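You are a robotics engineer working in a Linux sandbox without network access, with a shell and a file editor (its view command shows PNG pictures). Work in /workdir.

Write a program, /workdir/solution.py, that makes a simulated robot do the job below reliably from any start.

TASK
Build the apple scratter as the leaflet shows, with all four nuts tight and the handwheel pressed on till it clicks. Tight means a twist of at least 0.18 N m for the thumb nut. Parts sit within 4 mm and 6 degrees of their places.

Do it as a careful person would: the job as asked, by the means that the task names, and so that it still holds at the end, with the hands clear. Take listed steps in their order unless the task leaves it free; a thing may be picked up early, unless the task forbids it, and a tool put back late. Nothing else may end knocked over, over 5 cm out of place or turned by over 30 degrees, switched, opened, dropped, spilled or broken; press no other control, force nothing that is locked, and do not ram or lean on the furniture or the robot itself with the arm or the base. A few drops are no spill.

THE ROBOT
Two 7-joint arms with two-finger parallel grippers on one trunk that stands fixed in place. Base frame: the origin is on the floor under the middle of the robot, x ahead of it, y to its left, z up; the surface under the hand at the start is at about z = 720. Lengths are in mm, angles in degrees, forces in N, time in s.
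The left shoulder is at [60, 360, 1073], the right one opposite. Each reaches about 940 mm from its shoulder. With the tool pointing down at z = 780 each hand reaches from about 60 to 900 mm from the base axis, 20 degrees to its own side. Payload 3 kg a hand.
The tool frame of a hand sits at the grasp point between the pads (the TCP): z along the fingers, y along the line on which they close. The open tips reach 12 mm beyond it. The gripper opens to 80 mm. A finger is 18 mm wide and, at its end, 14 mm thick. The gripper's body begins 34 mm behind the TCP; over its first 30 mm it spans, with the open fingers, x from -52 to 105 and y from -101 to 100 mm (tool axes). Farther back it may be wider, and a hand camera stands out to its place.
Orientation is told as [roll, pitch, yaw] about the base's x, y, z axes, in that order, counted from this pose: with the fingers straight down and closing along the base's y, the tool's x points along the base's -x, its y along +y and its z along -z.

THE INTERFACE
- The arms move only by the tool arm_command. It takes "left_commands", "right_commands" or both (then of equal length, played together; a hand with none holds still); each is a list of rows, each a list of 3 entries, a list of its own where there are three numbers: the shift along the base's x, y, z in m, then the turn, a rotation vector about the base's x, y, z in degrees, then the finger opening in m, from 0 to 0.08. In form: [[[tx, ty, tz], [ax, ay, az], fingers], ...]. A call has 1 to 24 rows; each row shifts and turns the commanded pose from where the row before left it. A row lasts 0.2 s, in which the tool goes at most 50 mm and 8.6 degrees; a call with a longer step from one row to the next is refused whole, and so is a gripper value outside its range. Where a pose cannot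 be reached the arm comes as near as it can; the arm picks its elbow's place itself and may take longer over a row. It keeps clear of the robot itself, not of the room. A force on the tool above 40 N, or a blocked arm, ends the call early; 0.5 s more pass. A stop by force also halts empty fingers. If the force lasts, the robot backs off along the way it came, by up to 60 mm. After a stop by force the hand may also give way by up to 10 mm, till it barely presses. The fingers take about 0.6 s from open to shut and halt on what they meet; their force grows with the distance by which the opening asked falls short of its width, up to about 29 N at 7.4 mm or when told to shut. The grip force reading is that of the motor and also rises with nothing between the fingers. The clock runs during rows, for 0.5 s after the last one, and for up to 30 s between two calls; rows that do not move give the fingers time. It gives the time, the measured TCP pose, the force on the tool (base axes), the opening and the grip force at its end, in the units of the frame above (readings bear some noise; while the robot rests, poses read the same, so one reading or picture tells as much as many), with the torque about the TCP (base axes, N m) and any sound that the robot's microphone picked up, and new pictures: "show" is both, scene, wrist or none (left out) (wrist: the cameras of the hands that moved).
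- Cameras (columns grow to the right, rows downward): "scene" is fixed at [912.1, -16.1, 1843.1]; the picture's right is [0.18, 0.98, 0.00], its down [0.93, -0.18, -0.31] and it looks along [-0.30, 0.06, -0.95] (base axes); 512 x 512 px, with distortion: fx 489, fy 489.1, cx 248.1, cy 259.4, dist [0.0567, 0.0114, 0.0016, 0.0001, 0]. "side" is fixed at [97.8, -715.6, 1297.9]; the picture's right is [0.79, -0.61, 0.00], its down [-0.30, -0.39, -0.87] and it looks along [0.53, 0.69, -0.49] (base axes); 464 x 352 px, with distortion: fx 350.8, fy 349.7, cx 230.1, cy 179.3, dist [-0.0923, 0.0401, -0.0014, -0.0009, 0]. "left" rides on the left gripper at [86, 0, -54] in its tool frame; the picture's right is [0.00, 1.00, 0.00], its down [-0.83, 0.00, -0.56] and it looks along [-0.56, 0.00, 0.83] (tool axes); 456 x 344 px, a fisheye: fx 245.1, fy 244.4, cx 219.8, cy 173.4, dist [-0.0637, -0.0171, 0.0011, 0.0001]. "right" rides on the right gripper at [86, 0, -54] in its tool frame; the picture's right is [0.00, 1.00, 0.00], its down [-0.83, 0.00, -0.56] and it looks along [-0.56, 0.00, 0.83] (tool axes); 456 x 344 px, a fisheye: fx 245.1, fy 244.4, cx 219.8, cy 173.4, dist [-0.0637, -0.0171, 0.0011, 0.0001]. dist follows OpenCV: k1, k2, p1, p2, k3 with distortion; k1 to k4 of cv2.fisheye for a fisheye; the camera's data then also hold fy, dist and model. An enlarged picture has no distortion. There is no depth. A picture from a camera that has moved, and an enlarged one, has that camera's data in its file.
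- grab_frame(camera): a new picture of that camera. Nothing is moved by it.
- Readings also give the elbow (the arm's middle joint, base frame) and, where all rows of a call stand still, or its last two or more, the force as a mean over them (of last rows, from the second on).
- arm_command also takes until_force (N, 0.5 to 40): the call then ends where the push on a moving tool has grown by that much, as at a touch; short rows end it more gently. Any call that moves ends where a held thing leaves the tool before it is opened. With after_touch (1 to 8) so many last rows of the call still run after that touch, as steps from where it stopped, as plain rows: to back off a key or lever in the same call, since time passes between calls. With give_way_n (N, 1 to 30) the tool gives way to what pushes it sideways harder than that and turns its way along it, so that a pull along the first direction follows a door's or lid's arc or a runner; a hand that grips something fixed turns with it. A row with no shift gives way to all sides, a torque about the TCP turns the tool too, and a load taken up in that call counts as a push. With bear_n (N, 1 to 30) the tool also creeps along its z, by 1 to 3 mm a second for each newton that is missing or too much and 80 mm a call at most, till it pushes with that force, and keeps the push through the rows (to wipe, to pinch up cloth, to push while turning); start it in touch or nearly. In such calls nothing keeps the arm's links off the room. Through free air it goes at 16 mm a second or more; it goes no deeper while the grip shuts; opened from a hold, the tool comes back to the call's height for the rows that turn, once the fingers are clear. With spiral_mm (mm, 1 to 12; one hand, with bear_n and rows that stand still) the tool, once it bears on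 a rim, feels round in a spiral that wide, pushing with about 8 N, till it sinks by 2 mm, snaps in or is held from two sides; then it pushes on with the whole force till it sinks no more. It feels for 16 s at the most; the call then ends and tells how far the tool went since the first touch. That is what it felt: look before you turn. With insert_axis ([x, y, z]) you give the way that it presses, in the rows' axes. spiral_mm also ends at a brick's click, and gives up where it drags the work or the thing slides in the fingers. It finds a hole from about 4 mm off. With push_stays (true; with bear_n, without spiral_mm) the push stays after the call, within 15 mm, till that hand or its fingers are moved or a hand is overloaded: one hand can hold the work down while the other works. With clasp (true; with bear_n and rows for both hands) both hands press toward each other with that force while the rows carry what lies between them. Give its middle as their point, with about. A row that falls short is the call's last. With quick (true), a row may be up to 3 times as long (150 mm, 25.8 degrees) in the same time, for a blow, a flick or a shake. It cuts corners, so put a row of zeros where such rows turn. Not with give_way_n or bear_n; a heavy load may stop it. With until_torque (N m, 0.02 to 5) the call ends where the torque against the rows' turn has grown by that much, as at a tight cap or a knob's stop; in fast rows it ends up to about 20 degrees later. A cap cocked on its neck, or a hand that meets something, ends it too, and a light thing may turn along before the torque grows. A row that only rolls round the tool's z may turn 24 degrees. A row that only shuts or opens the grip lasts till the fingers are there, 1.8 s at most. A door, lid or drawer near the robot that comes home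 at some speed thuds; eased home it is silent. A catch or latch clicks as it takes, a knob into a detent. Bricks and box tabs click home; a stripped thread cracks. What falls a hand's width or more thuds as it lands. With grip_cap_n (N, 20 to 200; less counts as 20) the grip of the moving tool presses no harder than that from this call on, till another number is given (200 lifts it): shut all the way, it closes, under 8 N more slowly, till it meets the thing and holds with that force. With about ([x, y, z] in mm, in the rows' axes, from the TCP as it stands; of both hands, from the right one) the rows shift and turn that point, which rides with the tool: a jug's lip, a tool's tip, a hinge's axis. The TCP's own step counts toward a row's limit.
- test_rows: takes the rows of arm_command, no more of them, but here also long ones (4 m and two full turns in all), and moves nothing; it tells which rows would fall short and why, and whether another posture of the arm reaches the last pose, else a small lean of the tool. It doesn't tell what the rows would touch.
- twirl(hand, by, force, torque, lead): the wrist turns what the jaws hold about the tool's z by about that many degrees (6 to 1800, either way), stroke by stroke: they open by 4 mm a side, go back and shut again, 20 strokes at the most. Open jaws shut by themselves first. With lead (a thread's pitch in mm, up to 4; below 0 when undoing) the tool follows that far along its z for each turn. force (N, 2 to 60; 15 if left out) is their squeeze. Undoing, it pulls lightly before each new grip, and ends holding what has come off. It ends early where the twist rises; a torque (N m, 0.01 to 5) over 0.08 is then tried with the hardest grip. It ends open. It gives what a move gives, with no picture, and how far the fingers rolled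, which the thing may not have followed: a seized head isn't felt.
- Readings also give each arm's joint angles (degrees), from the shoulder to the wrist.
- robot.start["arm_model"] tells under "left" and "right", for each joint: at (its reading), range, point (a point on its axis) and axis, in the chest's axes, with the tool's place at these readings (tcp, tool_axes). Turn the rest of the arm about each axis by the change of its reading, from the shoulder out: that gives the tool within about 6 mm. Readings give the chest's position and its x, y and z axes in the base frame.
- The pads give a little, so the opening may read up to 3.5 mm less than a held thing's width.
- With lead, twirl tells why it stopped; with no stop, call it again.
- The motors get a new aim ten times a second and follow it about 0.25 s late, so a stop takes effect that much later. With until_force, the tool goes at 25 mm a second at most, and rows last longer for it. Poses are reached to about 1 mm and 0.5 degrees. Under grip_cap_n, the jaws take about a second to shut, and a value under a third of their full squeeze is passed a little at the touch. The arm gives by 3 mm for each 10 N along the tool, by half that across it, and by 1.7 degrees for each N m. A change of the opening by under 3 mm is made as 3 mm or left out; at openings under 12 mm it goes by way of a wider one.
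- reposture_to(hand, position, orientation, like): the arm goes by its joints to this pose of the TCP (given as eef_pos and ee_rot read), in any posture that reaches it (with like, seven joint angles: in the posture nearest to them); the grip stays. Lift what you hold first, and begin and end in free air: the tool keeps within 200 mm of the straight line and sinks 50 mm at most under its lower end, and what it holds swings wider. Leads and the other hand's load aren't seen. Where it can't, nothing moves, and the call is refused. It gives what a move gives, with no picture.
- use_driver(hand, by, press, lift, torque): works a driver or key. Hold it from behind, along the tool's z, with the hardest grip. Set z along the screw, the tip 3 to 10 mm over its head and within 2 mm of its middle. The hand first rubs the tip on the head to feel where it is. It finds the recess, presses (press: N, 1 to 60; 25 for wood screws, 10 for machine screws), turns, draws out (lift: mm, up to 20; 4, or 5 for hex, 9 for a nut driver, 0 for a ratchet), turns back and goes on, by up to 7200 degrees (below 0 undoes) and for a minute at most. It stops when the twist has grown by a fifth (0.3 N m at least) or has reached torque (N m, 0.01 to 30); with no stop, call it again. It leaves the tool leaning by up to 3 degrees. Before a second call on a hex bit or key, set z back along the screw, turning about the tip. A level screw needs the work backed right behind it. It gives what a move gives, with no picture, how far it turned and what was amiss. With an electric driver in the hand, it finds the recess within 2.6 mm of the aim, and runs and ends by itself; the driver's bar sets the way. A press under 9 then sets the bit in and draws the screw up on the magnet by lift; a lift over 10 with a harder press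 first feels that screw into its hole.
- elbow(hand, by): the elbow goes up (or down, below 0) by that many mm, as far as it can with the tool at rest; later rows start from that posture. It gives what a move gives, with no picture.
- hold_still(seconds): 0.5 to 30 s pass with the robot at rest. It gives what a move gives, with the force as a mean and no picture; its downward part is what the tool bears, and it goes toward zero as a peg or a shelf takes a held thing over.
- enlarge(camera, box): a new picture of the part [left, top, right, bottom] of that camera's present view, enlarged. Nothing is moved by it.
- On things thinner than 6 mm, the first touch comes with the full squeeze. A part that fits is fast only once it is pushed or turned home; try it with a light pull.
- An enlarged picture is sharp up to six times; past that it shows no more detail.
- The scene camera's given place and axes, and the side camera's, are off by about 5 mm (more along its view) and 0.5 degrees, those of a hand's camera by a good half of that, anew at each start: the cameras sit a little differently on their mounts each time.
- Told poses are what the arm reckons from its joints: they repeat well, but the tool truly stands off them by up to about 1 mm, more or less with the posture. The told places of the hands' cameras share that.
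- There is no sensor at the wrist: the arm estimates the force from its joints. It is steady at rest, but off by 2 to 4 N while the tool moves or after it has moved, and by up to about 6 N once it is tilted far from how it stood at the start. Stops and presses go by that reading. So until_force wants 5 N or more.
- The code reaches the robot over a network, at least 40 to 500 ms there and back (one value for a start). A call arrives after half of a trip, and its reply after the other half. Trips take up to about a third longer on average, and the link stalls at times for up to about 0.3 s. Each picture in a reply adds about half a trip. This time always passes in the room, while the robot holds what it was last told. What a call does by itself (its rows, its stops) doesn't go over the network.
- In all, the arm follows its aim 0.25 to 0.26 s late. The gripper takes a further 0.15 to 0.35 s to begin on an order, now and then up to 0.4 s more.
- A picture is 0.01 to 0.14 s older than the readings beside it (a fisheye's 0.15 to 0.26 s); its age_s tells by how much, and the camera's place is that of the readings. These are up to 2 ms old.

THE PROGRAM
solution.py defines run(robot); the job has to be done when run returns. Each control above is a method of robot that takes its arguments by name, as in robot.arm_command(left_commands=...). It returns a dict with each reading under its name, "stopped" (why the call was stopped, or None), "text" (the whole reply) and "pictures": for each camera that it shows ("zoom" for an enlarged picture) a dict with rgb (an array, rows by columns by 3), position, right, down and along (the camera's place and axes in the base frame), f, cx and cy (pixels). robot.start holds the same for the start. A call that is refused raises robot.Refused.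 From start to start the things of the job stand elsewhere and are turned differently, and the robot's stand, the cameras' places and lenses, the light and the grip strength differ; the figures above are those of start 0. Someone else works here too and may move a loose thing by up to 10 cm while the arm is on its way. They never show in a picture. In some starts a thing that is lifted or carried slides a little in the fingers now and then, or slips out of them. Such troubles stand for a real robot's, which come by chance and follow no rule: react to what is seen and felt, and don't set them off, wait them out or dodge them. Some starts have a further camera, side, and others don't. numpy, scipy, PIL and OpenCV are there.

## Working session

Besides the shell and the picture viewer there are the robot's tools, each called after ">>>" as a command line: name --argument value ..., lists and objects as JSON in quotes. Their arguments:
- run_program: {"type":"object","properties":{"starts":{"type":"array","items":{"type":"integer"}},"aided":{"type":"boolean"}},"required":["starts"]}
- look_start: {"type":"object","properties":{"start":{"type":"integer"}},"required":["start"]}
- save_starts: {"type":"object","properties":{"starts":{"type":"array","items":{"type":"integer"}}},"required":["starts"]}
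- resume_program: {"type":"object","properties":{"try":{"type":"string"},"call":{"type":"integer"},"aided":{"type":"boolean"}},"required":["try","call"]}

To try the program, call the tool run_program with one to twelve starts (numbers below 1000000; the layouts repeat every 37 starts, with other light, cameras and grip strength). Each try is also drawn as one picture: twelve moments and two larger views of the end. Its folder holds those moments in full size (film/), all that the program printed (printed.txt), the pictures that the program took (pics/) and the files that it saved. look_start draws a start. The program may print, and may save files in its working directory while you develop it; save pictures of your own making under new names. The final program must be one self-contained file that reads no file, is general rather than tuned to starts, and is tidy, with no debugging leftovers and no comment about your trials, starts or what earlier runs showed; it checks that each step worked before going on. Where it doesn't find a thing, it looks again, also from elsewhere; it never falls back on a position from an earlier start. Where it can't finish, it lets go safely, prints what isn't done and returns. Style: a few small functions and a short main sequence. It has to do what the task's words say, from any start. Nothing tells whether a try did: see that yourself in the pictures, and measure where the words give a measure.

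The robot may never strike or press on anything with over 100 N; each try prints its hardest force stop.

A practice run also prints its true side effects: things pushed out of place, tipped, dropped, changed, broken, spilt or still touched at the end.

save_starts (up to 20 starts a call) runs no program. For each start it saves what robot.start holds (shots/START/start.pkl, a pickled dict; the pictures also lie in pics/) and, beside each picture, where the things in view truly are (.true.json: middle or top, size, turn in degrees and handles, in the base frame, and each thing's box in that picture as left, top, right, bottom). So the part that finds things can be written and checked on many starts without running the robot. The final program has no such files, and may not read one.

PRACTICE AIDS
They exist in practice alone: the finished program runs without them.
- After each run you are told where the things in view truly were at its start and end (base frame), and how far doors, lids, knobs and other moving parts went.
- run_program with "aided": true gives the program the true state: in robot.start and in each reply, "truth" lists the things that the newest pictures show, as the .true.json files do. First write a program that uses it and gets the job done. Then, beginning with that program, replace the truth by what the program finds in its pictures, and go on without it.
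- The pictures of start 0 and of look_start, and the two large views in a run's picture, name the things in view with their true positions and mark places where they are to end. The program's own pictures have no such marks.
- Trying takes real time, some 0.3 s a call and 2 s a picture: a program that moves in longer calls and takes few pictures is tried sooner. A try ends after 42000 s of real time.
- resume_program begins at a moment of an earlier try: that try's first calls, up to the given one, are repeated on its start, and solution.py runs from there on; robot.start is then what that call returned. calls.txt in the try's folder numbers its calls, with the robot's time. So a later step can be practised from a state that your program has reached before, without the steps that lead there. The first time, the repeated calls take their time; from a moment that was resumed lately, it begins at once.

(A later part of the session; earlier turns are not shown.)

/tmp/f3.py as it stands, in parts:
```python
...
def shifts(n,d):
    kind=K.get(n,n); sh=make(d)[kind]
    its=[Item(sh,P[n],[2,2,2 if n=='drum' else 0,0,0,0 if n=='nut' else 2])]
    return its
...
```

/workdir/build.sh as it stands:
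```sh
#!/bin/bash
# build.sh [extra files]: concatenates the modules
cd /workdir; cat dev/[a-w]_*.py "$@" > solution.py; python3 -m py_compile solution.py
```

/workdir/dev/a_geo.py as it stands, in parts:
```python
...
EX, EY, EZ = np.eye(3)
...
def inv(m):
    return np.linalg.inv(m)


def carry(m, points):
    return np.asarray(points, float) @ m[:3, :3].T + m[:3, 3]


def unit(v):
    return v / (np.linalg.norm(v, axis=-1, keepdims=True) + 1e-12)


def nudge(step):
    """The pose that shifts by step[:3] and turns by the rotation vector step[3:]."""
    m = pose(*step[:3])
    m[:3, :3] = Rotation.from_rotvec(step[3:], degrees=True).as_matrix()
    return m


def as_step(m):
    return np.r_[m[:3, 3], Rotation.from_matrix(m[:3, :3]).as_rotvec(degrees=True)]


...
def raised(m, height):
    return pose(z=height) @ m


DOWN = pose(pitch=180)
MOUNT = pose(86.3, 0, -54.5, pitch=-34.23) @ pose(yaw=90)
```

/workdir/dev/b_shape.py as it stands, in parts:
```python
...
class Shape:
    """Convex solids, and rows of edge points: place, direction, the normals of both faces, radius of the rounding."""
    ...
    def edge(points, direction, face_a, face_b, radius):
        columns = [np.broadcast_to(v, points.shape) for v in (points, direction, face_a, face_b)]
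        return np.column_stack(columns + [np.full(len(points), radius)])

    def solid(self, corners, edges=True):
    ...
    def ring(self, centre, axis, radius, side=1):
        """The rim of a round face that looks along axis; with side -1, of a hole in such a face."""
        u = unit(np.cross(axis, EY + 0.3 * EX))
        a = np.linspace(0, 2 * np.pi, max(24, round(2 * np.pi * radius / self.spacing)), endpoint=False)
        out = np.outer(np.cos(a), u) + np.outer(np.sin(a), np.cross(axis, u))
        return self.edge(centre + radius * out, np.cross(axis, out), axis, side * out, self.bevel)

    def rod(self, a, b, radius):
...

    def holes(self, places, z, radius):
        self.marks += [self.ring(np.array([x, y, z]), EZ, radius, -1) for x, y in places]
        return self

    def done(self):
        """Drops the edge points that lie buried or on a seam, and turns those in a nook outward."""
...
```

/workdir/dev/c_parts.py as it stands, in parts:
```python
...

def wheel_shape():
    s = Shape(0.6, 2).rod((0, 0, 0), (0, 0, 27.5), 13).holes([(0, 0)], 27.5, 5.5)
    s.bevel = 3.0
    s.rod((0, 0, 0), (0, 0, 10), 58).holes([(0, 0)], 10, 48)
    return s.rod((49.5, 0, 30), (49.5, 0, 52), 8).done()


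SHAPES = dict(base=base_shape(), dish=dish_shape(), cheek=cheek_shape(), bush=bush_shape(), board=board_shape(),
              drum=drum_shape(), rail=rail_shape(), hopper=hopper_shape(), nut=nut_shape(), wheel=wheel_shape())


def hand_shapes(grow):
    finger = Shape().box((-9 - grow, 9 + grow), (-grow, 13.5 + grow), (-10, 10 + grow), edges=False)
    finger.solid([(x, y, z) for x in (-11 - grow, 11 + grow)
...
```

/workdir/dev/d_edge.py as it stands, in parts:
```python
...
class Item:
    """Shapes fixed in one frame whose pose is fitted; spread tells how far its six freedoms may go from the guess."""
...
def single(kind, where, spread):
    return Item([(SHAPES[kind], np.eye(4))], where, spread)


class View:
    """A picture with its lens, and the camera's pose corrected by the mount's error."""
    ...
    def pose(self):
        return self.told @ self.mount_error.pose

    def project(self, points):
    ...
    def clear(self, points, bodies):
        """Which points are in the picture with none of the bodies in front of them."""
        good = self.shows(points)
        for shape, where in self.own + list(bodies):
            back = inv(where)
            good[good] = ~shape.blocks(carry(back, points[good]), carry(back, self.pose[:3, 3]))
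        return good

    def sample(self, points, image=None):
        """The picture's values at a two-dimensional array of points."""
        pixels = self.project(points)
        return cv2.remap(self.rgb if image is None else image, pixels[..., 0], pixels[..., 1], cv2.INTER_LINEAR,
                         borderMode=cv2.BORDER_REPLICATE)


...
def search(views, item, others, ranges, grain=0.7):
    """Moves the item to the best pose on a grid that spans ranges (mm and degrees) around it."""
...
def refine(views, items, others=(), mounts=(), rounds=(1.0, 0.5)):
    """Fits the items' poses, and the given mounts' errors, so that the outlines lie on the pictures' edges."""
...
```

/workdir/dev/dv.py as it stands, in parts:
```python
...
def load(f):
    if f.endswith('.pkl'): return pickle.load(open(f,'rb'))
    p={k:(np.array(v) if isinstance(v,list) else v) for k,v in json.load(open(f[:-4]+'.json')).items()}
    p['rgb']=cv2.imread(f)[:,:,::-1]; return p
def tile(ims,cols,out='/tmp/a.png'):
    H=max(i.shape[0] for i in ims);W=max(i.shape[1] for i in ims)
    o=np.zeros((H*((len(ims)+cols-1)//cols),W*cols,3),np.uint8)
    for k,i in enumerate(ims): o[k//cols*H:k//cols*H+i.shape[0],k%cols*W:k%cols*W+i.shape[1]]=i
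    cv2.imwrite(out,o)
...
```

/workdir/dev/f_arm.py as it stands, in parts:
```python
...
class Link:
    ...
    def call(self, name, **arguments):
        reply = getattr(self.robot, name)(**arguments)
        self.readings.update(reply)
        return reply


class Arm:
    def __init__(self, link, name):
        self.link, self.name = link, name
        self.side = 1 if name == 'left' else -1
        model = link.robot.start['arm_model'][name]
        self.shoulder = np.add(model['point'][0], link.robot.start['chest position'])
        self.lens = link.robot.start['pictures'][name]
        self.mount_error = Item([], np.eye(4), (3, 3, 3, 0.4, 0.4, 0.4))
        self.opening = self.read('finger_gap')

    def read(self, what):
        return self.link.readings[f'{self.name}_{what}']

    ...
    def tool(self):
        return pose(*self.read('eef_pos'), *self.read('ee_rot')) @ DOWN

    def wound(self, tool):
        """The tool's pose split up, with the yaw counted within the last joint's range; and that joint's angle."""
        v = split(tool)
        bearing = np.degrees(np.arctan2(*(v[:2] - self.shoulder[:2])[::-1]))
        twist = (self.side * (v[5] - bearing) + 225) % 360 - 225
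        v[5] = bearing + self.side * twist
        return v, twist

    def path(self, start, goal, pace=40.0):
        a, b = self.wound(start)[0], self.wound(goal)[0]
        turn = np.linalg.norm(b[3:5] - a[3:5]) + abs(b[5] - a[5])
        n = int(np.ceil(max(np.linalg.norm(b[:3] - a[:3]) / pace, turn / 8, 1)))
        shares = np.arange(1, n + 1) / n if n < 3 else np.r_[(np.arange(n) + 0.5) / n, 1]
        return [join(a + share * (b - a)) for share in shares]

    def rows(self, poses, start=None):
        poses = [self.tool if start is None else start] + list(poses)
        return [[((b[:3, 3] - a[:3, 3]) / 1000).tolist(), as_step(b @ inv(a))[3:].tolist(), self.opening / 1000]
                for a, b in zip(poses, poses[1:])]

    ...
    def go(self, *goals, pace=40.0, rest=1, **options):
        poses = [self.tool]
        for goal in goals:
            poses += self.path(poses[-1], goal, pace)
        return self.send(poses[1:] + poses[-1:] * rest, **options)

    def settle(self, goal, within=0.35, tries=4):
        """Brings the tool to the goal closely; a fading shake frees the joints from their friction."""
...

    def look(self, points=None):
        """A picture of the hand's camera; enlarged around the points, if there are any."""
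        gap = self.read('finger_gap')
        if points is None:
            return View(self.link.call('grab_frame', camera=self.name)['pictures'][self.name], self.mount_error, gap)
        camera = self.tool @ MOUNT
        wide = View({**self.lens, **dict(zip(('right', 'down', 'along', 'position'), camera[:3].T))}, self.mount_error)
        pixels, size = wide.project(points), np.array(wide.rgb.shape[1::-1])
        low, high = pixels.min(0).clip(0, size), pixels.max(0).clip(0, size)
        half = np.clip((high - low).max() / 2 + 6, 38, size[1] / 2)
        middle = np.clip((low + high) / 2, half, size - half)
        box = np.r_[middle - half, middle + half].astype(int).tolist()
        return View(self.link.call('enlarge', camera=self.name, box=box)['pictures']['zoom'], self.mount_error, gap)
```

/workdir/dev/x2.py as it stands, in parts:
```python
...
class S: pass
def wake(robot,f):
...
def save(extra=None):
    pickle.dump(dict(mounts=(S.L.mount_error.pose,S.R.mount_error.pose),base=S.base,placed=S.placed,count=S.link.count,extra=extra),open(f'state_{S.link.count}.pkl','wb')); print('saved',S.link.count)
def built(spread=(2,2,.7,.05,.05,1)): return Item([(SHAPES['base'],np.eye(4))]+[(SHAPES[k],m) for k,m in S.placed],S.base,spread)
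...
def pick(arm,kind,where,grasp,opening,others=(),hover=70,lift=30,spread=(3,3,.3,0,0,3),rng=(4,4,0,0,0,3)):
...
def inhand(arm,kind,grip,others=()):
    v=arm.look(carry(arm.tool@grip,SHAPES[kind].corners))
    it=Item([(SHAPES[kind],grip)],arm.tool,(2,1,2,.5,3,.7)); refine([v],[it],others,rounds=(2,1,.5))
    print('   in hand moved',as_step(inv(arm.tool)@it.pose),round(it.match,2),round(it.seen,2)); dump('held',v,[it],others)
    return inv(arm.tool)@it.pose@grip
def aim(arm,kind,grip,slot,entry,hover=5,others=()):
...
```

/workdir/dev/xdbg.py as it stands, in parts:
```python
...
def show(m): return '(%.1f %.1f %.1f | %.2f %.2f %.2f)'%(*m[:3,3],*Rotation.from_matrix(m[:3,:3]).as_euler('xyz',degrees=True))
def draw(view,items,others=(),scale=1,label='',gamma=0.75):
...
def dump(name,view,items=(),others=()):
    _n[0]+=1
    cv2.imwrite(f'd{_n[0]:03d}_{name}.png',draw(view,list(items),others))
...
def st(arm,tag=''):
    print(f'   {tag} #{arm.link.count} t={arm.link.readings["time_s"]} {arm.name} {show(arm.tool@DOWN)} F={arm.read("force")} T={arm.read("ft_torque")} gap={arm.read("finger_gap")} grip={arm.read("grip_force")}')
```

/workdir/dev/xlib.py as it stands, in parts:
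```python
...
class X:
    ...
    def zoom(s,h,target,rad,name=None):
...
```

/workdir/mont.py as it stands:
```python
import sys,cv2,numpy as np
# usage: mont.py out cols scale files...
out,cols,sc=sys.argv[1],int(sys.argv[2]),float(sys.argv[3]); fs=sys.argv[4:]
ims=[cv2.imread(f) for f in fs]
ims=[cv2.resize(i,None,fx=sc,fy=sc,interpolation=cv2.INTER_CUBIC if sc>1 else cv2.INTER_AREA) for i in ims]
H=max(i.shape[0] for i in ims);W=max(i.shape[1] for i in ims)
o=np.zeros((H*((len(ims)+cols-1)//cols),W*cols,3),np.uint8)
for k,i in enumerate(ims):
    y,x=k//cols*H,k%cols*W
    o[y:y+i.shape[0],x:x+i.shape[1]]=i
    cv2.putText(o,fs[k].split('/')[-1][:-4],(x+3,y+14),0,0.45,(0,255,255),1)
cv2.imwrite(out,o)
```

```bash
cd /workdir && python3 - <<'E'
s=open('dev/f_arm.py').read()
old=s[s.index("    def look(self, points=None):"):]
new='''    def view(self, picture):
        """The told places of camera and tool differ by a steady shift, which is taken off the camera's."""
        self.shifts.append(View(picture).tool[:3, 3] - self.tool[:3, 3])
        place = picture['position'] - np.median(self.shifts, axis=0)
        return View({**picture, 'position': place}, self.mount_error, self.read('finger_gap'))

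    def look(self, points=None):
        """A picture of the hand's camera; enlarged around the points, if there are any."""
        if points is None:
            return self.view(self.link.call('grab_frame', camera=self.name)['pictures'][self.name])
        camera = self.tool @ MOUNT
        wide = View({**self.lens, **dict(zip(('right', 'down', 'along', 'position'), camera[:3].T))}, self.mount_error)
        pixels, size = wide.project(points), np.array(wide.rgb.shape[1::-1])
        low, high = pixels.min(0).clip(0, size), pixels.max(0).clip(0, size)
        half = np.clip((high - low).max() / 2 + 6, 38, size[1] / 2)
        middle = np.clip((low + high) / 2, half, size - half)
        box = np.r_[middle - half, middle + half].astype(int).tolist()
        return self.view(self.link.call('enlarge', camera=self.name, box=box)['pictures']['zoom'])
'''
s=s.replace(old,new).replace("        self.opening = self.read('finger_gap')\n","        self.opening, self.shifts = self.read('finger_gap'), []\n")
open('dev/f_arm.py','w').write(s)
E
cat > dev/x2a.py <<'E'
def tw(arm,g,slot,**k):
    t=S.link.readings['time_s']
    r=S.link.call('twirl',hand=arm.name,**k); st(arm,f'twirl {k} {r["time_s"]-t:.1f}s'); print('     ',as_step(inv(S.base@slot)@arm.tool@g)); arm.opening=arm.read('finger_gap')
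    v=arm.look(carry(arm.tool@g,SHAPES['nut'].corners)); it=single('nut',S.base@slot@pose(z=(inv(S.base@slot)@arm.tool@g)[2,3]),(1,1,3,.1,.1,0)); refine([v],[it],rounds=(2,1,.5)); dump('tw',v,[it]); print('      nut',as_step(inv(S.base@slot)@it.pose),round(it.match,2))
def run(robot):
    L,R=wake(robot,'/workdir/runs/010_start1/state_343.pkl')
    S.placed=[p for p in S.placed if not(p[0]=='rail' and p[1][0,3]<0)]
    n=pose(514,-233,720); S.base=pose(550.5,1,720,yaw=-77.9)
    arm=R; R.go(raised(R.tool,100))
    g=pick(R,'nut',n,pose(0,0,21,yaw=0)@DOWN,42,spread=(3,3,.3,0,0,0),rng=(4,4,0,0,0,0))
    slot=pose(60,-80,150,yaw=135)
    g=aim(R,'nut',g,slot,11)
    goal=lambda lift: raised(S.base@slot,lift)@inv(g)
    arm.settle(goal(14)); save(g)
    s=arm.go(goal(-1),pace=2,rest=1,until_force=6); st(arm,'down'); print('   off slot',as_step(inv(S.base@slot)@arm.tool@g))
    g=inhand(R,'nut',g); save(g)
    tw(arm,g,slot,by=90,lead=1.25,torque=0.2)
    tw(arm,g,slot,by=360,lead=1.25,torque=0.2)
    save(g)
E
./build.sh dev/xdbg.py dev/x2.py dev/x2a.py
```

```text
(no output)
```

>>> resume_program --try "010_start1" --call 343

```text
start 1: the program ran to its end; ended at 736 s after 29 calls; force stops 0; side effects: none; picture: runs/012_start1/film.png
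truly, at the start (base frame, mm): scratter base middle [550.0, 1.0, 801.0], turned -78.0 degrees; pulp dish middle [655.0, 433.0, 735.0], turned -121.0 degrees; oak cheek middle [555.0, 154.0, 770.0], turned -93.0 degrees; top rail middle [546.0, -150.0, 731.0], turned -90.0 degrees; bronze bush middle [355.0, -71.0, 733.0], turned -122.0 degrees; oak cheek middle [575.0, 206.0, 770.0], turned 92.0 degrees; top rail middle [628.0, -227.0, 731.0], turned -94.0 degrees; bronze bush middle [486.0, -286.0, 733.0], turned -120.0 degrees; breast board middle [550.0, 300.0, 768.0], turned 0.0 degrees; breast board middle [550.0, 260.0, 768.0], turned 0.0 degrees; studded drum middle [741.0, 209.0, 758.0], turned 180.0 degrees; green hopper middle [525.0, -425.0, 751.0], turned 89.0 degrees; thumb nut middle [721.0, -57.0, 731.0], turned -161.0 degrees; thumb nut middle [849.0, 239.0, 731.0], turned -64.0 degrees; thumb nut middle [589.0, -292.0, 731.0], turned -79.0 degrees; thumb nut middle [794.0, -46.0, 731.0], turned -93.0 degrees
truly, at the end (base frame, mm): scratter base middle [561.0, -6.0, 801.0], turned -73.0 degrees; oak cheek middle [578.0, -63.0, 790.0], turned -73.0 degrees; top rail middle [546.0, -150.0, 731.0], turned -90.0 degrees; oak cheek middle [543.0, 51.0, 790.0], turned 107.0 degrees; top rail middle [578.0, -63.0, 851.0], turned -73.0 degrees; bronze bush middle [544.0, 51.0, 827.0], turned -73.0 degrees; breast board middle [525.0, -17.0, 820.0], turned -73.0 degrees; breast board middle [597.0, 5.0, 820.0], turned -73.0 degrees; studded drum middle [567.0, -22.0, 833.0], turned -163.0 degrees; green hopper middle [562.0, -7.0, 892.0], turned 107.0 degrees; thumb nut middle [721.0, -57.0, 731.0], turned -161.0 degrees; thumb nut middle [849.0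, 239.0, 731.0], turned -64.0 degrees; thumb nut middle [502.0, -87.0, 888.0], turned 114.0 degrees; thumb nut middle [794.0, -46.0, 731.0], turned -93.0 degrees; red handwheel middle [814.0, -365.0, 746.0], turned 122.0 degrees
nut seen (513.9 -232.7 719.9 | 0.00 -0.00 -0.00) 0.85 0.51
   at grasp #351 t=649.0 right (513.6 -232.6 740.9 | 0.00 0.10 0.20) F=[0.4, -0.2, -1.4] T=[0.09, -0.03, 0.11] gap=42.4 grip=0.1
   closed #352 t=650.6 right (513.7 -233.0 740.9 | 0.00 0.10 0.20) F=[-0.2, -0.6, -1.4] T=[0.12, -0.04, 0.13] gap=26.6 grip=36.4
   in hand moved [-0.17 -0.14  0.15 -0.03 -0.18  0.  ] 0.91 0.35
   lifted #354 t=652.8 right (513.4 -233.2 770.5 | 0.00 0.10 0.20) F=[1.0, -0.1, 0.9] T=[0.06, 0.03, -0.04] gap=26.6 grip=35.9
   in hand moved [ 0.09 -0.21 -0.26  0.   -0.01  0.  ] 0.92 0.35
   base (550.7 0.9 719.9 | 0.01 0.00 -77.94) 0.68 held moved [-0.01 -0.11  0.01  0.    0.09  0.  ] 0.83
   base (550.7 0.8 719.8 | 0.01 0.00 -77.96) 0.68 held moved [ 0.05 -0.06  0.07 -0.    0.09  0.  ] 0.81
saved 366
   [367] arm_command stopped=stopped in row 6 (right hand): the force on the tool changed by as muc {}
   down #367 t=678.0 right (485.0 -74.8 898.1 | 0.10 -0.00 57.20) F=[0.7, -1.1, 1.2] T=[0.21, 0.09, 0.08] gap=26.4 grip=35.7
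   off slot [ 0.17 -0.43  7.37  0.14 -0.1  -0.05]
   in hand moved [ 0.34  0.46  0.05 -0.03 -0.06 -0.  ] 0.91 0.35
saved 368
   [369] twirl stopped=None {'fingers rolled': 90.0, 'strokes': 2}
   twirl {'by': 90, 'lead': 1.25, 'torque': 0.2} 7.4s #369 t=685.4 right (485.1 -74.5 897.9 | -0.10 0.10 -32.70) F=[0.8, 0.1, 0.0] T=[0.15, 0.24, 0.02] gap=41.6 grip=0.1
      [  0.34  -0.11   7.12  -0.09  -0.01 -89.94]
      nut [-0.25 -0.12  6.97 -0.   -0.    0.  ] 0.89
   [371] twirl stopped=the grip shut on nothing {'fingers rolled': 201.0, 'strokes': 3}
   twirl {'by': 360, 'lead': 1.25, 'torque': 0.2} 50.9s #371 t=736.3 right (485.4 -66.8 900.5 | 2.70 -0.70 -74.50) F=[-0.5, -0.4, -0.4] T=[0.15, -0.09, -0.06] gap=0.0 grip=17.6
      [   7.51    2.8     9.76    0.42   -3.61 -131.7 ]
      nut [ 0.   -0.    9.76  0.    0.   -0.  ] 0.0
saved 372
```

```bash
cd /workdir; cat > dev/x2a.py <<'E'
def nutz(arm,slot,z):
    it=single('nut',S.base@slot@pose(z=z),(1,1,3,.1,.1,0))
    v=arm.look(carry(it.pose,SHAPES['nut'].corners)); o=built().bodies; search([v],it,o,np.array([1,1,2,0,0,0]),.4); it.guess=it.pose.copy(); refine([v],[it],o,rounds=(1,.5)); dump('tw',v,[it],o); print('      nut',as_step(inv(S.base@slot)@it.pose),round(it.match,2))
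    return it.pose
def run(robot):
    L,R=wake(robot,'/workdir/runs/012_start1/state_368.pkl')
    arm=R; g=S.extra; slot=pose(60,-80,150,yaw=135); z=7.3
    Z=[0,0,0]
    turn=lambda a,o:[[Z,[0,0,a],o]]*4
    stroke=[[Z,Z,0]]+turn(-22.5,0)+[[Z,Z,.034]]+turn(22.5,.034)+[[[0,0,-.0003],Z,.034]]
    for k in range(12):
        t=S.link.readings['time_s']
        r=S.link.call('arm_command',right_commands=stroke*2); arm.opening=34; st(arm,f'{r["time_s"]-t:.1f}s')
        if r['stopped']: break
        if k%2==0 or z<2.5:
            n=nutz(arm,slot,z-.6); z=n[2,3]-870
        else: z-=.6
        if z<1.0: break
    save(g)
    for k in range(8):
        start=S.base@slot@pose(z=z+22)@DOWN
        arm.opening=34; arm.go(start,rest=2)
        t=S.link.readings['time_s']
        r=S.link.call('twirl',hand='right',by=60,lead=1.25,torque=0.3); st(arm,f'twirl {r["time_s"]-t:.1f}s'); arm.opening=arm.read('finger_gap')
        if r['stopped']: print(r['stopped']); break
    arm.opening=34; arm.go(start,rest=2); nutz(arm,slot,0)
    save(g)
E
./build.sh dev/xdbg.py dev/x2.py dev/x2a.py
```

```text
(no output)
```

>>> resume_program --try "012_start1" --call 368

```text
start 1: the program ran to its end; ended at 804 s after 29 calls; force stops 0; side effects: none; picture: runs/013_start1/film.png
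truly, at the start (base frame, mm): scratter base middle [550.0, 1.0, 801.0], turned -78.0 degrees; pulp dish middle [655.0, 433.0, 735.0], turned -121.0 degrees; oak cheek middle [555.0, 154.0, 770.0], turned -93.0 degrees; top rail middle [546.0, -150.0, 731.0], turned -90.0 degrees; bronze bush middle [355.0, -71.0, 733.0], turned -122.0 degrees; oak cheek middle [575.0, 206.0, 770.0], turned 92.0 degrees; top rail middle [628.0, -227.0, 731.0], turned -94.0 degrees; bronze bush middle [486.0, -286.0, 733.0], turned -120.0 degrees; breast board middle [550.0, 300.0, 768.0], turned 0.0 degrees; breast board middle [550.0, 260.0, 768.0], turned 0.0 degrees; studded drum middle [741.0, 209.0, 758.0], turned 180.0 degrees; green hopper middle [525.0, -425.0, 751.0], turned 89.0 degrees; thumb nut middle [721.0, -57.0, 731.0], turned -161.0 degrees; thumb nut middle [849.0, 239.0, 731.0], turned -64.0 degrees; thumb nut middle [589.0, -292.0, 731.0], turned -79.0 degrees; thumb nut middle [794.0, -46.0, 731.0], turned -93.0 degrees
truly, at the end (base frame, mm): scratter base middle [550.0, 0.0, 801.0], turned -78.0 degrees; pulp dish middle [550.0, 0.0, 750.0], turned -78.0 degrees; oak cheek middle [562.0, -58.0, 790.0], turned -78.0 degrees; top rail middle [546.0, -150.0, 731.0], turned -90.0 degrees; bronze bush middle [562.0, -58.0, 827.0], turned -78.0 degrees; oak cheek middle [537.0, 58.0, 790.0], turned 102.0 degrees; top rail middle [561.0, -58.0, 851.0], turned -78.0 degrees; bronze bush middle [537.0, 59.0, 827.0], turned -78.0 degrees; breast board middle [513.0, -8.0, 820.0], turned -78.0 degrees; breast board middle [586.0, 8.0, 820.0], turned -78.0 degrees; studded drum middle [554.0, -16.0, 833.0], turned -168.0 degrees; green hopper middle [550.0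, 1.0, 893.0], turned 102.0 degrees; thumb nut middle [721.0, -57.0, 731.0], turned -161.0 degrees; thumb nut middle [849.0, 239.0, 731.0], turned -64.0 degrees; thumb nut middle [484.0, -75.0, 881.0], turned -43.0 degrees; thumb nut middle [794.0, -46.0, 731.0], turned -93.0 degrees
4.2 -73.9 897.1 | -0.30 0.10 57.50) F=[-0.7, -0.3, 1.1] T=[0.15, -0.04, 0.03] gap=34.2 grip=0.1
   6.6s #373 t=699.4 right (484.7 -74.5 896.6 | -0.20 0.00 57.40) F=[0.1, -1.0, -0.7] T=[0.28, 0.02, 0.06] gap=34.2 grip=0.1
      nut [-0.94  0.42  5.71  0.   -0.   -0.  ] 0.9
   7.0s #375 t=706.4 right (484.6 -74.1 895.6 | -0.30 -0.10 57.30) F=[-0.2, -0.6, 1.2] T=[0.08, 0.03, 0.04] gap=34.2 grip=0.0
   7.0s #376 t=713.4 right (484.3 -74.0 895.0 | -0.20 -0.10 57.40) F=[0.6, 0.1, -1.4] T=[0.06, 0.06, 0.01] gap=34.2 grip=0.1
      nut [-0.43  0.46  4.39  0.   -0.   -0.  ] 0.9
   7.2s #378 t=720.6 right (484.5 -74.1 895.2 | -0.30 -0.00 57.40) F=[-0.3, 0.2, 2.3] T=[0.09, 0.04, 0.12] gap=34.2 grip=0.1
   7.2s #379 t=727.8 right (485.2 -74.4 894.0 | -0.40 -0.00 57.70) F=[2.0, -0.5, -1.5] T=[0.12, 0.22, 0.05] gap=34.2 grip=0.1
      nut [-0.75  0.11  2.72  0.   -0.   -0.  ] 0.9
   7.2s #381 t=735.0 right (485.0 -74.4 894.0 | -0.20 -0.20 57.50) F=[1.2, -0.8, 0.5] T=[0.19, 0.11, 0.02] gap=34.2 grip=0.0
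   6.4s #382 t=741.4 right (484.6 -74.0 892.9 | -0.40 -0.10 57.60) F=[-0.4, -0.8, -0.1] T=[0.13, 0.01, 0.08] gap=34.0 grip=0.1
      nut [-0.63  0.1   2.06  0.   -0.    0.  ] 0.91
   6.9s #384 t=748.3 right (484.6 -74.4 892.5 | -0.20 0.10 57.30) F=[0.5, 0.2, 0.2] T=[0.12, 0.06, 0.0] gap=34.0 grip=0.0
      nut [-0.78  0.31  1.28  0.   -0.   -0.  ] 0.91
   7.0s #386 t=755.3 right (484.6 -74.2 891.5 | -0.10 0.20 57.30) F=[0.7, -0.8, -0.5] T=[0.19, 0.1, -0.06] gap=34.0 grip=0.0
      nut [-0.7   0.61  0.9   0.   -0.   -0.  ] 0.92
saved 387
   [389] twirl stopped=None {'fingers rolled': 60.0, 'strokes': 1}
   twirl 6.7s #389 t=763.3 right (484.6 -74.7 892.2 | 0.20 -0.10 -3.00) F=[0.1, -0.9, 0.3] T=[0.28, 0.1, -0.07] gap=39.2 grip=0.0
   [391] twirl stopped=None {'fingers rolled': 60.0, 'strokes': 1}
   twirl 7.0s #391 t=773.1 right (485.4 -75.0 892.5 | 0.00 -0.10 -3.10) F=[0.7, 0.0, 0.1] T=[0.09, -0.06, 0.04] gap=41.8 grip=0.1
   [393] twirl stopped=None {'fingers rolled': 60.0, 'strokes': 1}
   twirl 6.7s #393 t=782.6 right (485.7 -75.4 892.3 | -0.10 -0.10 -2.70) F=[0.1, -0.3, 0.5] T=[0.14, 0.06, -0.01] gap=41.6 grip=0.1
   [395] twirl stopped=the twist at the wrist rose to the torque asked for {'fingers rolled': 47.0, 'strokes': 2}
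   twirl 16.4s #395 t=801.8 right (485.0 -75.1 892.5 | 0.00 -0.10 25.00) F=[0.7, 0.1, -0.2] T=[0.15, 0.13, 0.04] gap=39.2 grip=0.0
the twist at the wrist rose to the torque asked for
      nut [-0.87 -0.01  0.04  0.   -0.    0.  ] 0.88
saved 397
```

```bash
cd /workdir; cat > dev/x2a.py <<'E'
def test(arm,*goals):
    poses=[arm.tool]
    for g in goals: poses+=arm.path(poses[-1],g,1000)[::3]+[g]
    r=S.link.call('test_rows',**{arm.name+'_commands':arm.rows(poses[1:])[:24]})
    return len(poses),r['text'][:330]
def run(robot):
    L,R=wake(robot,'/workdir/runs/013_start1/state_397.pkl')
    R.go(raised(R.tool,100)); S.placed.append(('nut',pose(60,-80,150)))
    w=pose(814,-365,720,yaw=122)
    g=pick(R,'wheel',w,pose(0,0,22)@DOWN,44,hover=80,spread=(3,3,.3,0,0,5),rng=(4,4,0,0,0,4))
    R.go(pose(560,-330,950,yaw=0)@DOWN); save(g)
    for roll in (-90,-45,0,45,90):
        slot=pose(89.5,0,113,roll=roll)@pose(pitch=90)
        goal=S.base@slot@pose(z=60)@inv(g)
        print(roll,R.wound(goal),test(R,raised(goal,60),goal,S.base@slot@inv(g)))
    for lean in (45,60,90):
      for flip in (0,180):
        goal=S.base@pose(-82,0,110,pitch=-lean)@pose(yaw=flip)@DOWN
        print('L',lean,flip,goal[:3,0],goal[:3,2],test(L,raised(goal,100),goal))
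    pickle.dump(dict(S.link.readings,pictures=None),open('read.pkl','wb'))
E
./build.sh dev/xdbg.py dev/x2.py dev/x2a.py; python3 -c "
import pickle
s=pickle.load(open('/workdir/shots/1/start.pkl','rb')); print(s['arm_model'])"
```

```text
{'left': {'at': [7.29, -5.31, 4.7, 125.24, 0.46, 60.03, 11.74], 'range': [[-164.0, 164.0], [-99.0, 99.0], [-164.0, 164.0], [6.0, 174.0], [-164.0, 164.0], [-33.0, 179.0], [-209.0, 119.0]], 'point': [[60.0, 360.0, 0.0], [60.0, 360.0, 0.0], [31.0, 363.7, 314.6], [111.3, 346.6, 322.3], [477.3, 270.0, 202.1], [477.3, 270.0, 202.1], [563.5, 252.1, 95.1]], 'axis': [[0.0, 0.0, -1.0], [0.1269, 0.9919, 0.0], [0.0919, -0.0118, -0.9957], [0.2073, 0.9782, 0.0076], [-0.8484, 0.176, 0.4992], [0.2034, 0.9791, 0.0006], [-0.0005, -0.0005, 1.0]], 'slides': [False, False, False, False, False, False, False], 'tcp': [563.6, 252.2, -4.9], 'tool_axes': [[-1.0, -0.0001, -0.0005], [-0.0001, 1.0, 0.0005], [0.0005, 0.0005, -1.0]]}, 'right': {'at': [3.4, 0.3, -0.9, 127.9, 0.01, 51.78, 2.51], 'range': [[-164.0, 164.0], [-99.0, 99.0], [-164.0, 164.0], [6.0, 174.0], [-164.0, 164.0], [-33.0, 179.0], [-209.0, 119.0]], 'point': [[60.0, -360.0, 0.0], [60.0, -360.0, 0.0], [61.6, -359.9, 316.0], [144.0, -356.3, 315.6], [496.5, -341.0, 143.0], [496.5, -341.0, 143.0], [584.5, -337.1, 36.0]], 'axis': [[0.0, 0.0, 1.0], [-0.0593, 0.9982, 0.0], [0.0051, 0.0003, 1.0], [-0.0435, 0.9991, -0.0001], [0.7851, 0.0342, -0.6184], [-0.0434, 0.9991, 0.0], [0.0004, 0.0, -1.0]], 'slides': [False, False, False, False, False, False, False], 'tcp': [584.5, -337.1, -64.0], 'tool_axes': [[-1.0, 0.0003, -0.0004], [0.0003, 1.0, 0.0], [0.0004, 0.0, -1.0]]}}
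```

>>> resume_program --try "013_start1" --call 397

```text
start 1: the program ran to its end; ended at 823 s after 21 calls; force stops 0; side effects: sc wheel is still touched; picture: runs/014_start1/film.png
truly, at the start (base frame, mm): scratter base middle [550.0, 1.0, 801.0], turned -78.0 degrees; pulp dish middle [655.0, 433.0, 735.0], turned -121.0 degrees; oak cheek middle [555.0, 154.0, 770.0], turned -93.0 degrees; top rail middle [546.0, -150.0, 731.0], turned -90.0 degrees; bronze bush middle [355.0, -71.0, 733.0], turned -122.0 degrees; oak cheek middle [575.0, 206.0, 770.0], turned 92.0 degrees; top rail middle [628.0, -227.0, 731.0], turned -94.0 degrees; bronze bush middle [486.0, -286.0, 733.0], turned -120.0 degrees; breast board middle [550.0, 300.0, 768.0], turned 0.0 degrees; breast board middle [550.0, 260.0, 768.0], turned 0.0 degrees; studded drum middle [741.0, 209.0, 758.0], turned 180.0 degrees; green hopper middle [525.0, -425.0, 751.0], turned 89.0 degrees; thumb nut middle [721.0, -57.0, 731.0], turned -161.0 degrees; thumb nut middle [849.0, 239.0, 731.0], turned -64.0 degrees; thumb nut middle [589.0, -292.0, 731.0], turned -79.0 degrees; thumb nut middle [794.0, -46.0, 731.0], turned -93.0 degrees
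truly, at the end (base frame, mm): scratter base middle [550.0, 0.0, 801.0], turned -78.0 degrees; oak cheek middle [562.0, -58.0, 790.0], turned -78.0 degrees; top rail middle [546.0, -150.0, 731.0], turned -90.0 degrees; bronze bush middle [562.0, -58.0, 827.0], turned -78.0 degrees; oak cheek middle [537.0, 58.0, 790.0], turned 102.0 degrees; top rail middle [561.0, -58.0, 851.0], turned -78.0 degrees; bronze bush middle [537.0, 59.0, 827.0], turned -78.0 degrees; breast board middle [513.0, -8.0, 820.0], turned -78.0 degrees; breast board middle [586.0, 8.0, 820.0], turned -78.0 degrees; studded drum middle [554.0, -16.0, 833.0], turned -168.0 degrees; green hopper middle [550.0, 1.0, 893.0], turned 102.0 degrees; thumb nut middle [721.0, -57.0, 731.0], turned -161.0 degrees; thumb nut middle [849.0, 239.0, 731.0], turned -64.0 degrees; thumb nut middle [484.0, -75.0, 881.0], turned -43.0 degrees; thumb nut middle [794.0, -46.0, 731.0], turned -93.0 degrees; red handwheel middle [559.0, -330.0, 954.0], turned 2.0 degrees
wheel seen (813.6 -364.8 720.2 | 0.00 0.00 120.03) 0.54 0.62
   at grasp #402 t=814.3 right (813.2 -364.5 742.7 | -0.20 -0.20 119.70) F=[-0.3, -1.6, 1.3] T=[0.32, -0.03, 0.09] gap=44.2 grip=0.1
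   closed #403 t=815.9 right (813.0 -364.6 742.8 | -0.20 -0.20 119.70) F=[-2.3, -1.6, 1.4] T=[0.36, -0.21, 0.08] gap=26.0 grip=36.6
   in hand moved [ 1.13  0.26 -0.84 -0.09 -1.07 -0.15] 0.62 0.41
   lifted #405 t=818.1 right (813.2 -364.9 772.2 | -0.20 -0.20 119.70) F=[1.3, 0.0, -3.2] T=[0.16, 0.08, 0.08] gap=26.0 grip=35.9
   in hand moved [-0.22  0.09 -0.13  0.01  0.29 -0.11] 0.64 0.41
saved 407
-90 (array([ 585.02, -166.77,  832.74,   88.48,   17.94,  190.89]), np.float64(-170.68413686086421)) (19, 'every row is in reach')
-45 (array([ 585.45, -166.68,  831.82,   88.68,   18.57,  236.25]), np.float64(-216.05350897187134)) (20, 'right hand would fall short: row 14, 15, 16, 17, 18, 19 (row 14: joint 2, 7 at its end (1 is at the shoulder); short by 9.0 mm and 12.0 degrees; another posture of the arm reaches the last pose)')
0 (array([ 586.39, -166.48,  831.48,   88.5 ,   19.32,  -78.25]), np.float64(98.4406061941047)) (14, 'every row is in reach')
45 (array([ 587.29, -166.28,  831.92,   88.03,   19.75,  -32.93]), np.float64(53.098172520982246)) (12, 'every row is in reach')
90 (array([ 587.63, -166.21,  832.88,   87.56,   19.61,   12.05]), np.float64(8.119375016725257)) (11, 'every row is in reach')
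L 45 0 [-0.15  0.69 -0.71] [ 0.15 -0.69 -0.71] (10, 'every row is in reach')
L 45 180 [ 0.15 -0.69  0.71] [ 0.15 -0.69 -0.71] (11, 'every row is in reach')
L 60 0 [-0.1   0.49 -0.87] [ 0.18 -0.85 -0.5 ] (11, 'every row is in reach')
L 60 180 [ 0.1  -0.49  0.87] [ 0.18 -0.85 -0.5 ] (12, 'every row is in reach')
L 90 0 [ 0.  0. -1.] [ 0.21 -0.98 -0.  ] (12, 'every row is in reach')
L 90 180 [-0. -0.  1.] [ 0.21 -0.98 -0.  ] (13, 'every row is in reach')
```

```bash
cd /workdir; python3 mont.py /tmp/a.png 3 1.0 runs/014_start1/d00[1-3]*.png runs/004_start1/wheel_{1,2,d}.png
```

```text
(no output)
```

View /tmp/a.png

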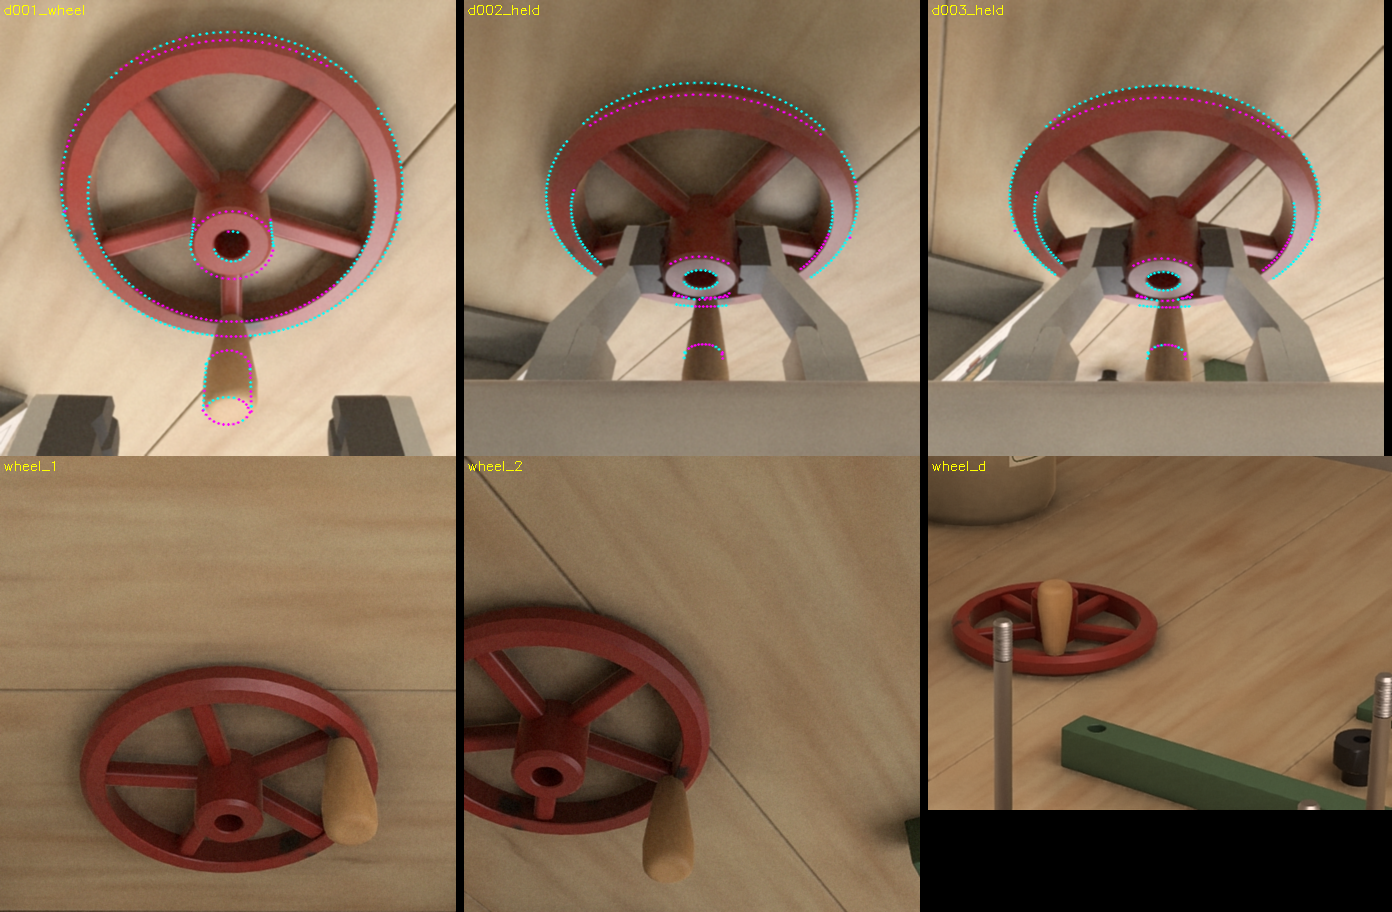

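```bash
cd /workdir && ls runs/014_start1/pics; cat > /tmp/t4.py <<'E'
exec(open('/workdir/dev/dv.py').read())
m=Item([],nudge(np.array([2.89,-1.55,3.19,-.23,.11,-.06])),np.zeros(6))
ps=[load(f'/workdir/runs/004_start1/wheel_{k}.pkl') for k in range(4)]+[load(f) for f in sorted(glob.glob('/workdir/runs/014_start1/pics/*zoom.png'))[:2]]
vs=[View({**p,'position':np.array(p['position'])-[-.75,-1.35,.25]},m,None) for p in ps]
W=pose(813.5,-364.8,720,yaw=122)
a=np.radians(np.arange(0,360,3)); rs=np.arange(3,62,.125); zs=np.arange(-1,32,.25)
def grad(v):
    g=v.rgb; return np.sqrt((cv2.Sobel(g,cv2.CV_32F,1,0)**2+cv2.Sobel(g,cv2.CV_32F,0,1)**2).sum(2))
M=np.zeros((len(zs),len(rs)))
for v in vs:
    G=np.sqrt(grad(v))
    for i,z in enumerate(zs):
        P=np.dstack([np.outer(np.cos(a),rs),np.outer(np.sin(a),rs),np.full((len(a),len(rs)),z)])
        M[i]+=v.sample(carry(W,P),G).mean(0)
M=(M-M.min())/(M.max()-M.min()); im=cv2.applyColorMap(np.uint8(255*M[::-1]),cv2.COLORMAP_TURBO); im=cv2.resize(im,None,fx=3,fy=6)
for r in range(5,62,5): cv2.putText(im,str(r),(int((r-3)*24)-5,im.shape[0]-3),0,.4,(255,255,255)); cv2.line(im,(int((r-3)*24),0),(int((r-3)*24),im.shape[0]),(255,255,255),1)
for z in range(0,32,5): y=int((31.75-z)*24); cv2.putText(im,str(z),(0,y),0,.4,(255,255,255)); cv2.line(im,(0,y),(im.shape[1],y),(255,255,255),1)
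cv2.imwrite('/tmp/a.png',im)
E
python3 /tmp/t4.py
```

```text
457_zoom.json
457_zoom.png
461_zoom.json
461_zoom.png
464_zoom.json
464_zoom.png
466_zoom.json
466_zoom.png
```

View /tmp/a.png

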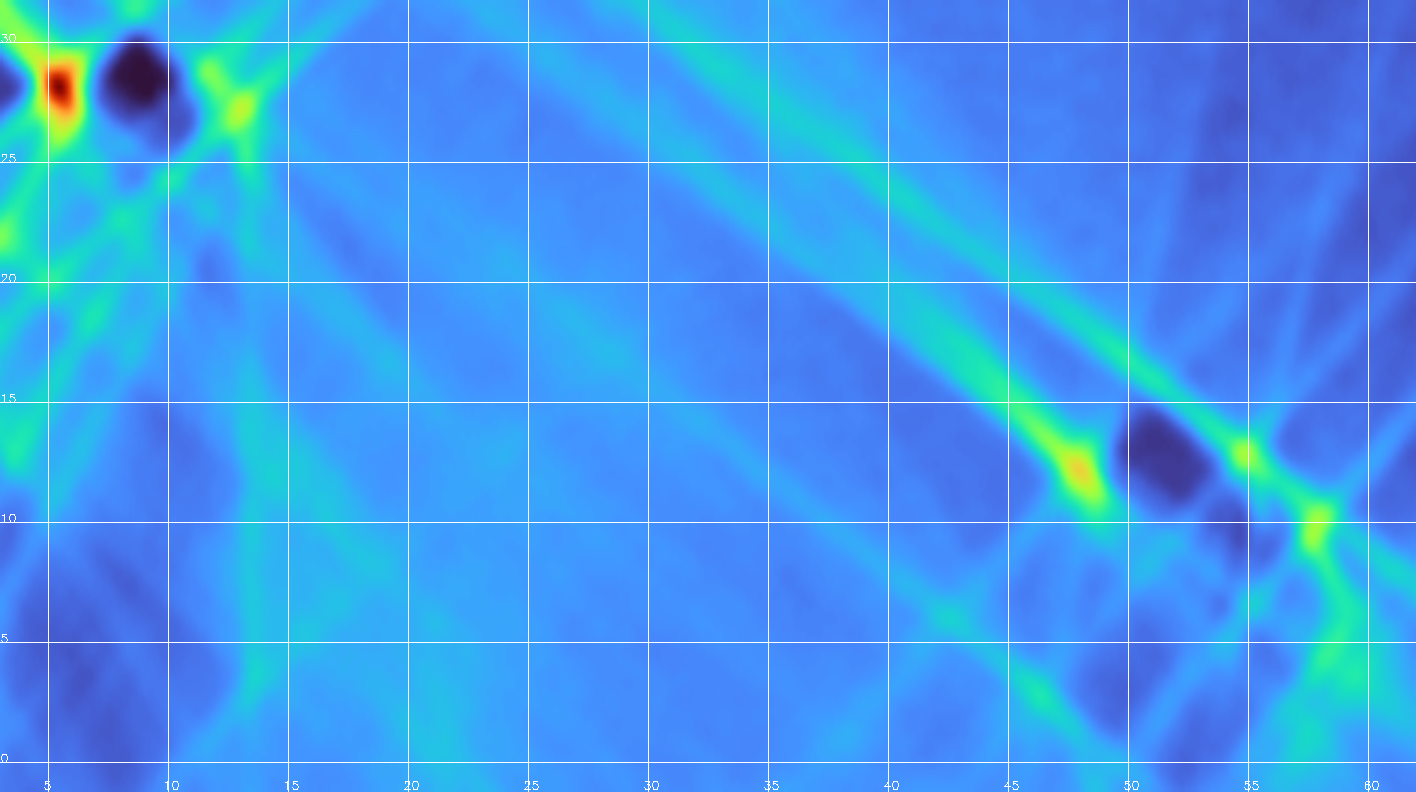

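```bash
cd /workdir && python3 - <<'E'
s=open('dev/b_shape.py').read()
s=s.replace('''    def holes(self''','''    def turned(self, profile):
        """The round edges of a (radius, z) profile that runs up the outside and back down the inside."""
        profile = np.array(profile, float)
        normals = unit(np.diff(profile, axis=0)) @ [[0, -1], [1, 0]]
        for (radius, z), a, b in zip(profile[1:], normals, normals[1:]):
            rim = self.ring(z * EZ, EZ, radius)
            out = rim[:, 9:12]
            self.marks.append(self.edge(rim[:, :3], rim[:, 3:6], a[0] * out + a[1] * EZ, b[0] * out + b[1] * EZ, 0))
        return self

    def holes(self''')
open('dev/b_shape.py','w').write(s)
s=open('dev/c_parts.py').read()
old=s[s.index("def wheel_shape"):s.index("SHAPES = ")]
new='''def wheel_shape():
    s = Shape(1.5, 2).rod((0, 0, 0), (0, 0, 26.8), 13).rod((49.5, 0, 30), (49.5, 0, 51), 8)
    s.rows.clear()
    s.turned([(13, 0), (13, 26.8), (11.8, 28), (5.4, 28), (5.4, 0)])
    s.turned([(55, 0), (58, 3), (58, 9), (55, 12), (48, 12), (48, 0), (55, 0)])
    for a in range(0, 360, 72):
        s.solid(carry(pose(yaw=a), list(itertools.product((13, 47.5), (-3.7, 3.7), (2, 10)))))
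    for a in range(0, 360, 24):
        s.solid([carry(pose(yaw=a + k), (r, 0, z)) for k in (0, 24) for r in (49.3, 55) for z in (0, 12)], edges=False)
    return s.done()


'''
s=s.replace(old,new); open('dev/c_parts.py','w').write(s)
E
cat > /tmp/t5.py <<'E'
exec(open('/workdir/dev/dv.py').read())
m=Item([],nudge(np.array([2.89,-1.55,3.19,-.23,.11,-.06])),np.zeros(6))
ps=[load(f) for f in sorted(glob.glob('/workdir/runs/014_start1/pics/*zoom.png'))[1:]]
vs=[View({**p,'position':np.array(p['position'])-[-.75,-1.35,.25]},m,g) for p,g in zip(ps,(44,26,26))]
ims=[]
for v,z in zip(vs,(720,720,749.5)):
    it=single('wheel',pose(813.5,-364.8,z,yaw=121),(2,2,2,1,1,3)); refine([v],[it],rounds=(2,1,.5)); print(show(it.pose),it.match); ims.append(draw(v,[it]))
tile(ims,3)
E
python3 /tmp/t5.py
cat > dev/x2a.py <<'E'
def run(robot):
    L,R=wake(robot,'/workdir/runs/014_start1/state_407.pkl')
    R.opening=0; g=inhand(R,'wheel',S.extra); g=inhand(R,'wheel',g)
    slot=pose(89.5,0,113)@pose(pitch=90)
    goal=lambda out: S.base@slot@pose(z=out)@inv(g)
    R.go(raised(goal(80),60),goal(60),rest=3); st(R,'level')
    for out in (60,30,26):
        R.settle(goal(out)); v=R.look()
        b=built((2,2,1,.05,.05,1)); h=Item([(SHAPES['wheel'],g)],R.tool,(.7,.3,.7,.1,1,.3))
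        refine([v],[b,h],rounds=(2,1,.6)); dump('aim',v,[b,h])
        print('   base',show(b.pose),round(b.match,2),'held moved',as_step(inv(R.tool)@h.pose),round(h.match,2),'shift',R.shifts[-1])
        S.base=b.pose; g=inv(R.tool)@h.pose@g
    back=lambda out: S.base@pose(-70-out,0,110,pitch=-60)@pose(z=12)@DOWN
    L.opening=40; L.go(raised(back(40),120),back(40),rest=3); st(L,'behind')
    v=L.look(); b=built((2,2,1,.05,.05,1)); refine([v],[b],rounds=(2,1,.6)); dump('back',v,[b]); print('   base by left',show(b.pose),b.match)
    L.go(back(10)); L.go(back(-3),pace=2,until_force=5); st(L,'touch'); print(as_step(inv(back(0))@L.tool))
    R.settle(goal(24)); save(g)
    s=R.go(goal(0),pace=2,until_force=6); st(R,'push'); print(as_step(inv(goal(0))@R.tool)); save(g)
    S.link.call('grab_frame',camera='side')
E
./build.sh dev/xdbg.py dev/x2.py dev/x2a.py
```

```text
(813.8 -365.2 720.0 | 0.06 -0.41 121.48) 0.7642485160834788
(813.7 -365.5 720.2 | 0.20 -0.35 122.07) 0.7355692684364756
(813.9 -365.7 749.9 | 0.11 -0.37 121.37) 0.7608331174101286
```

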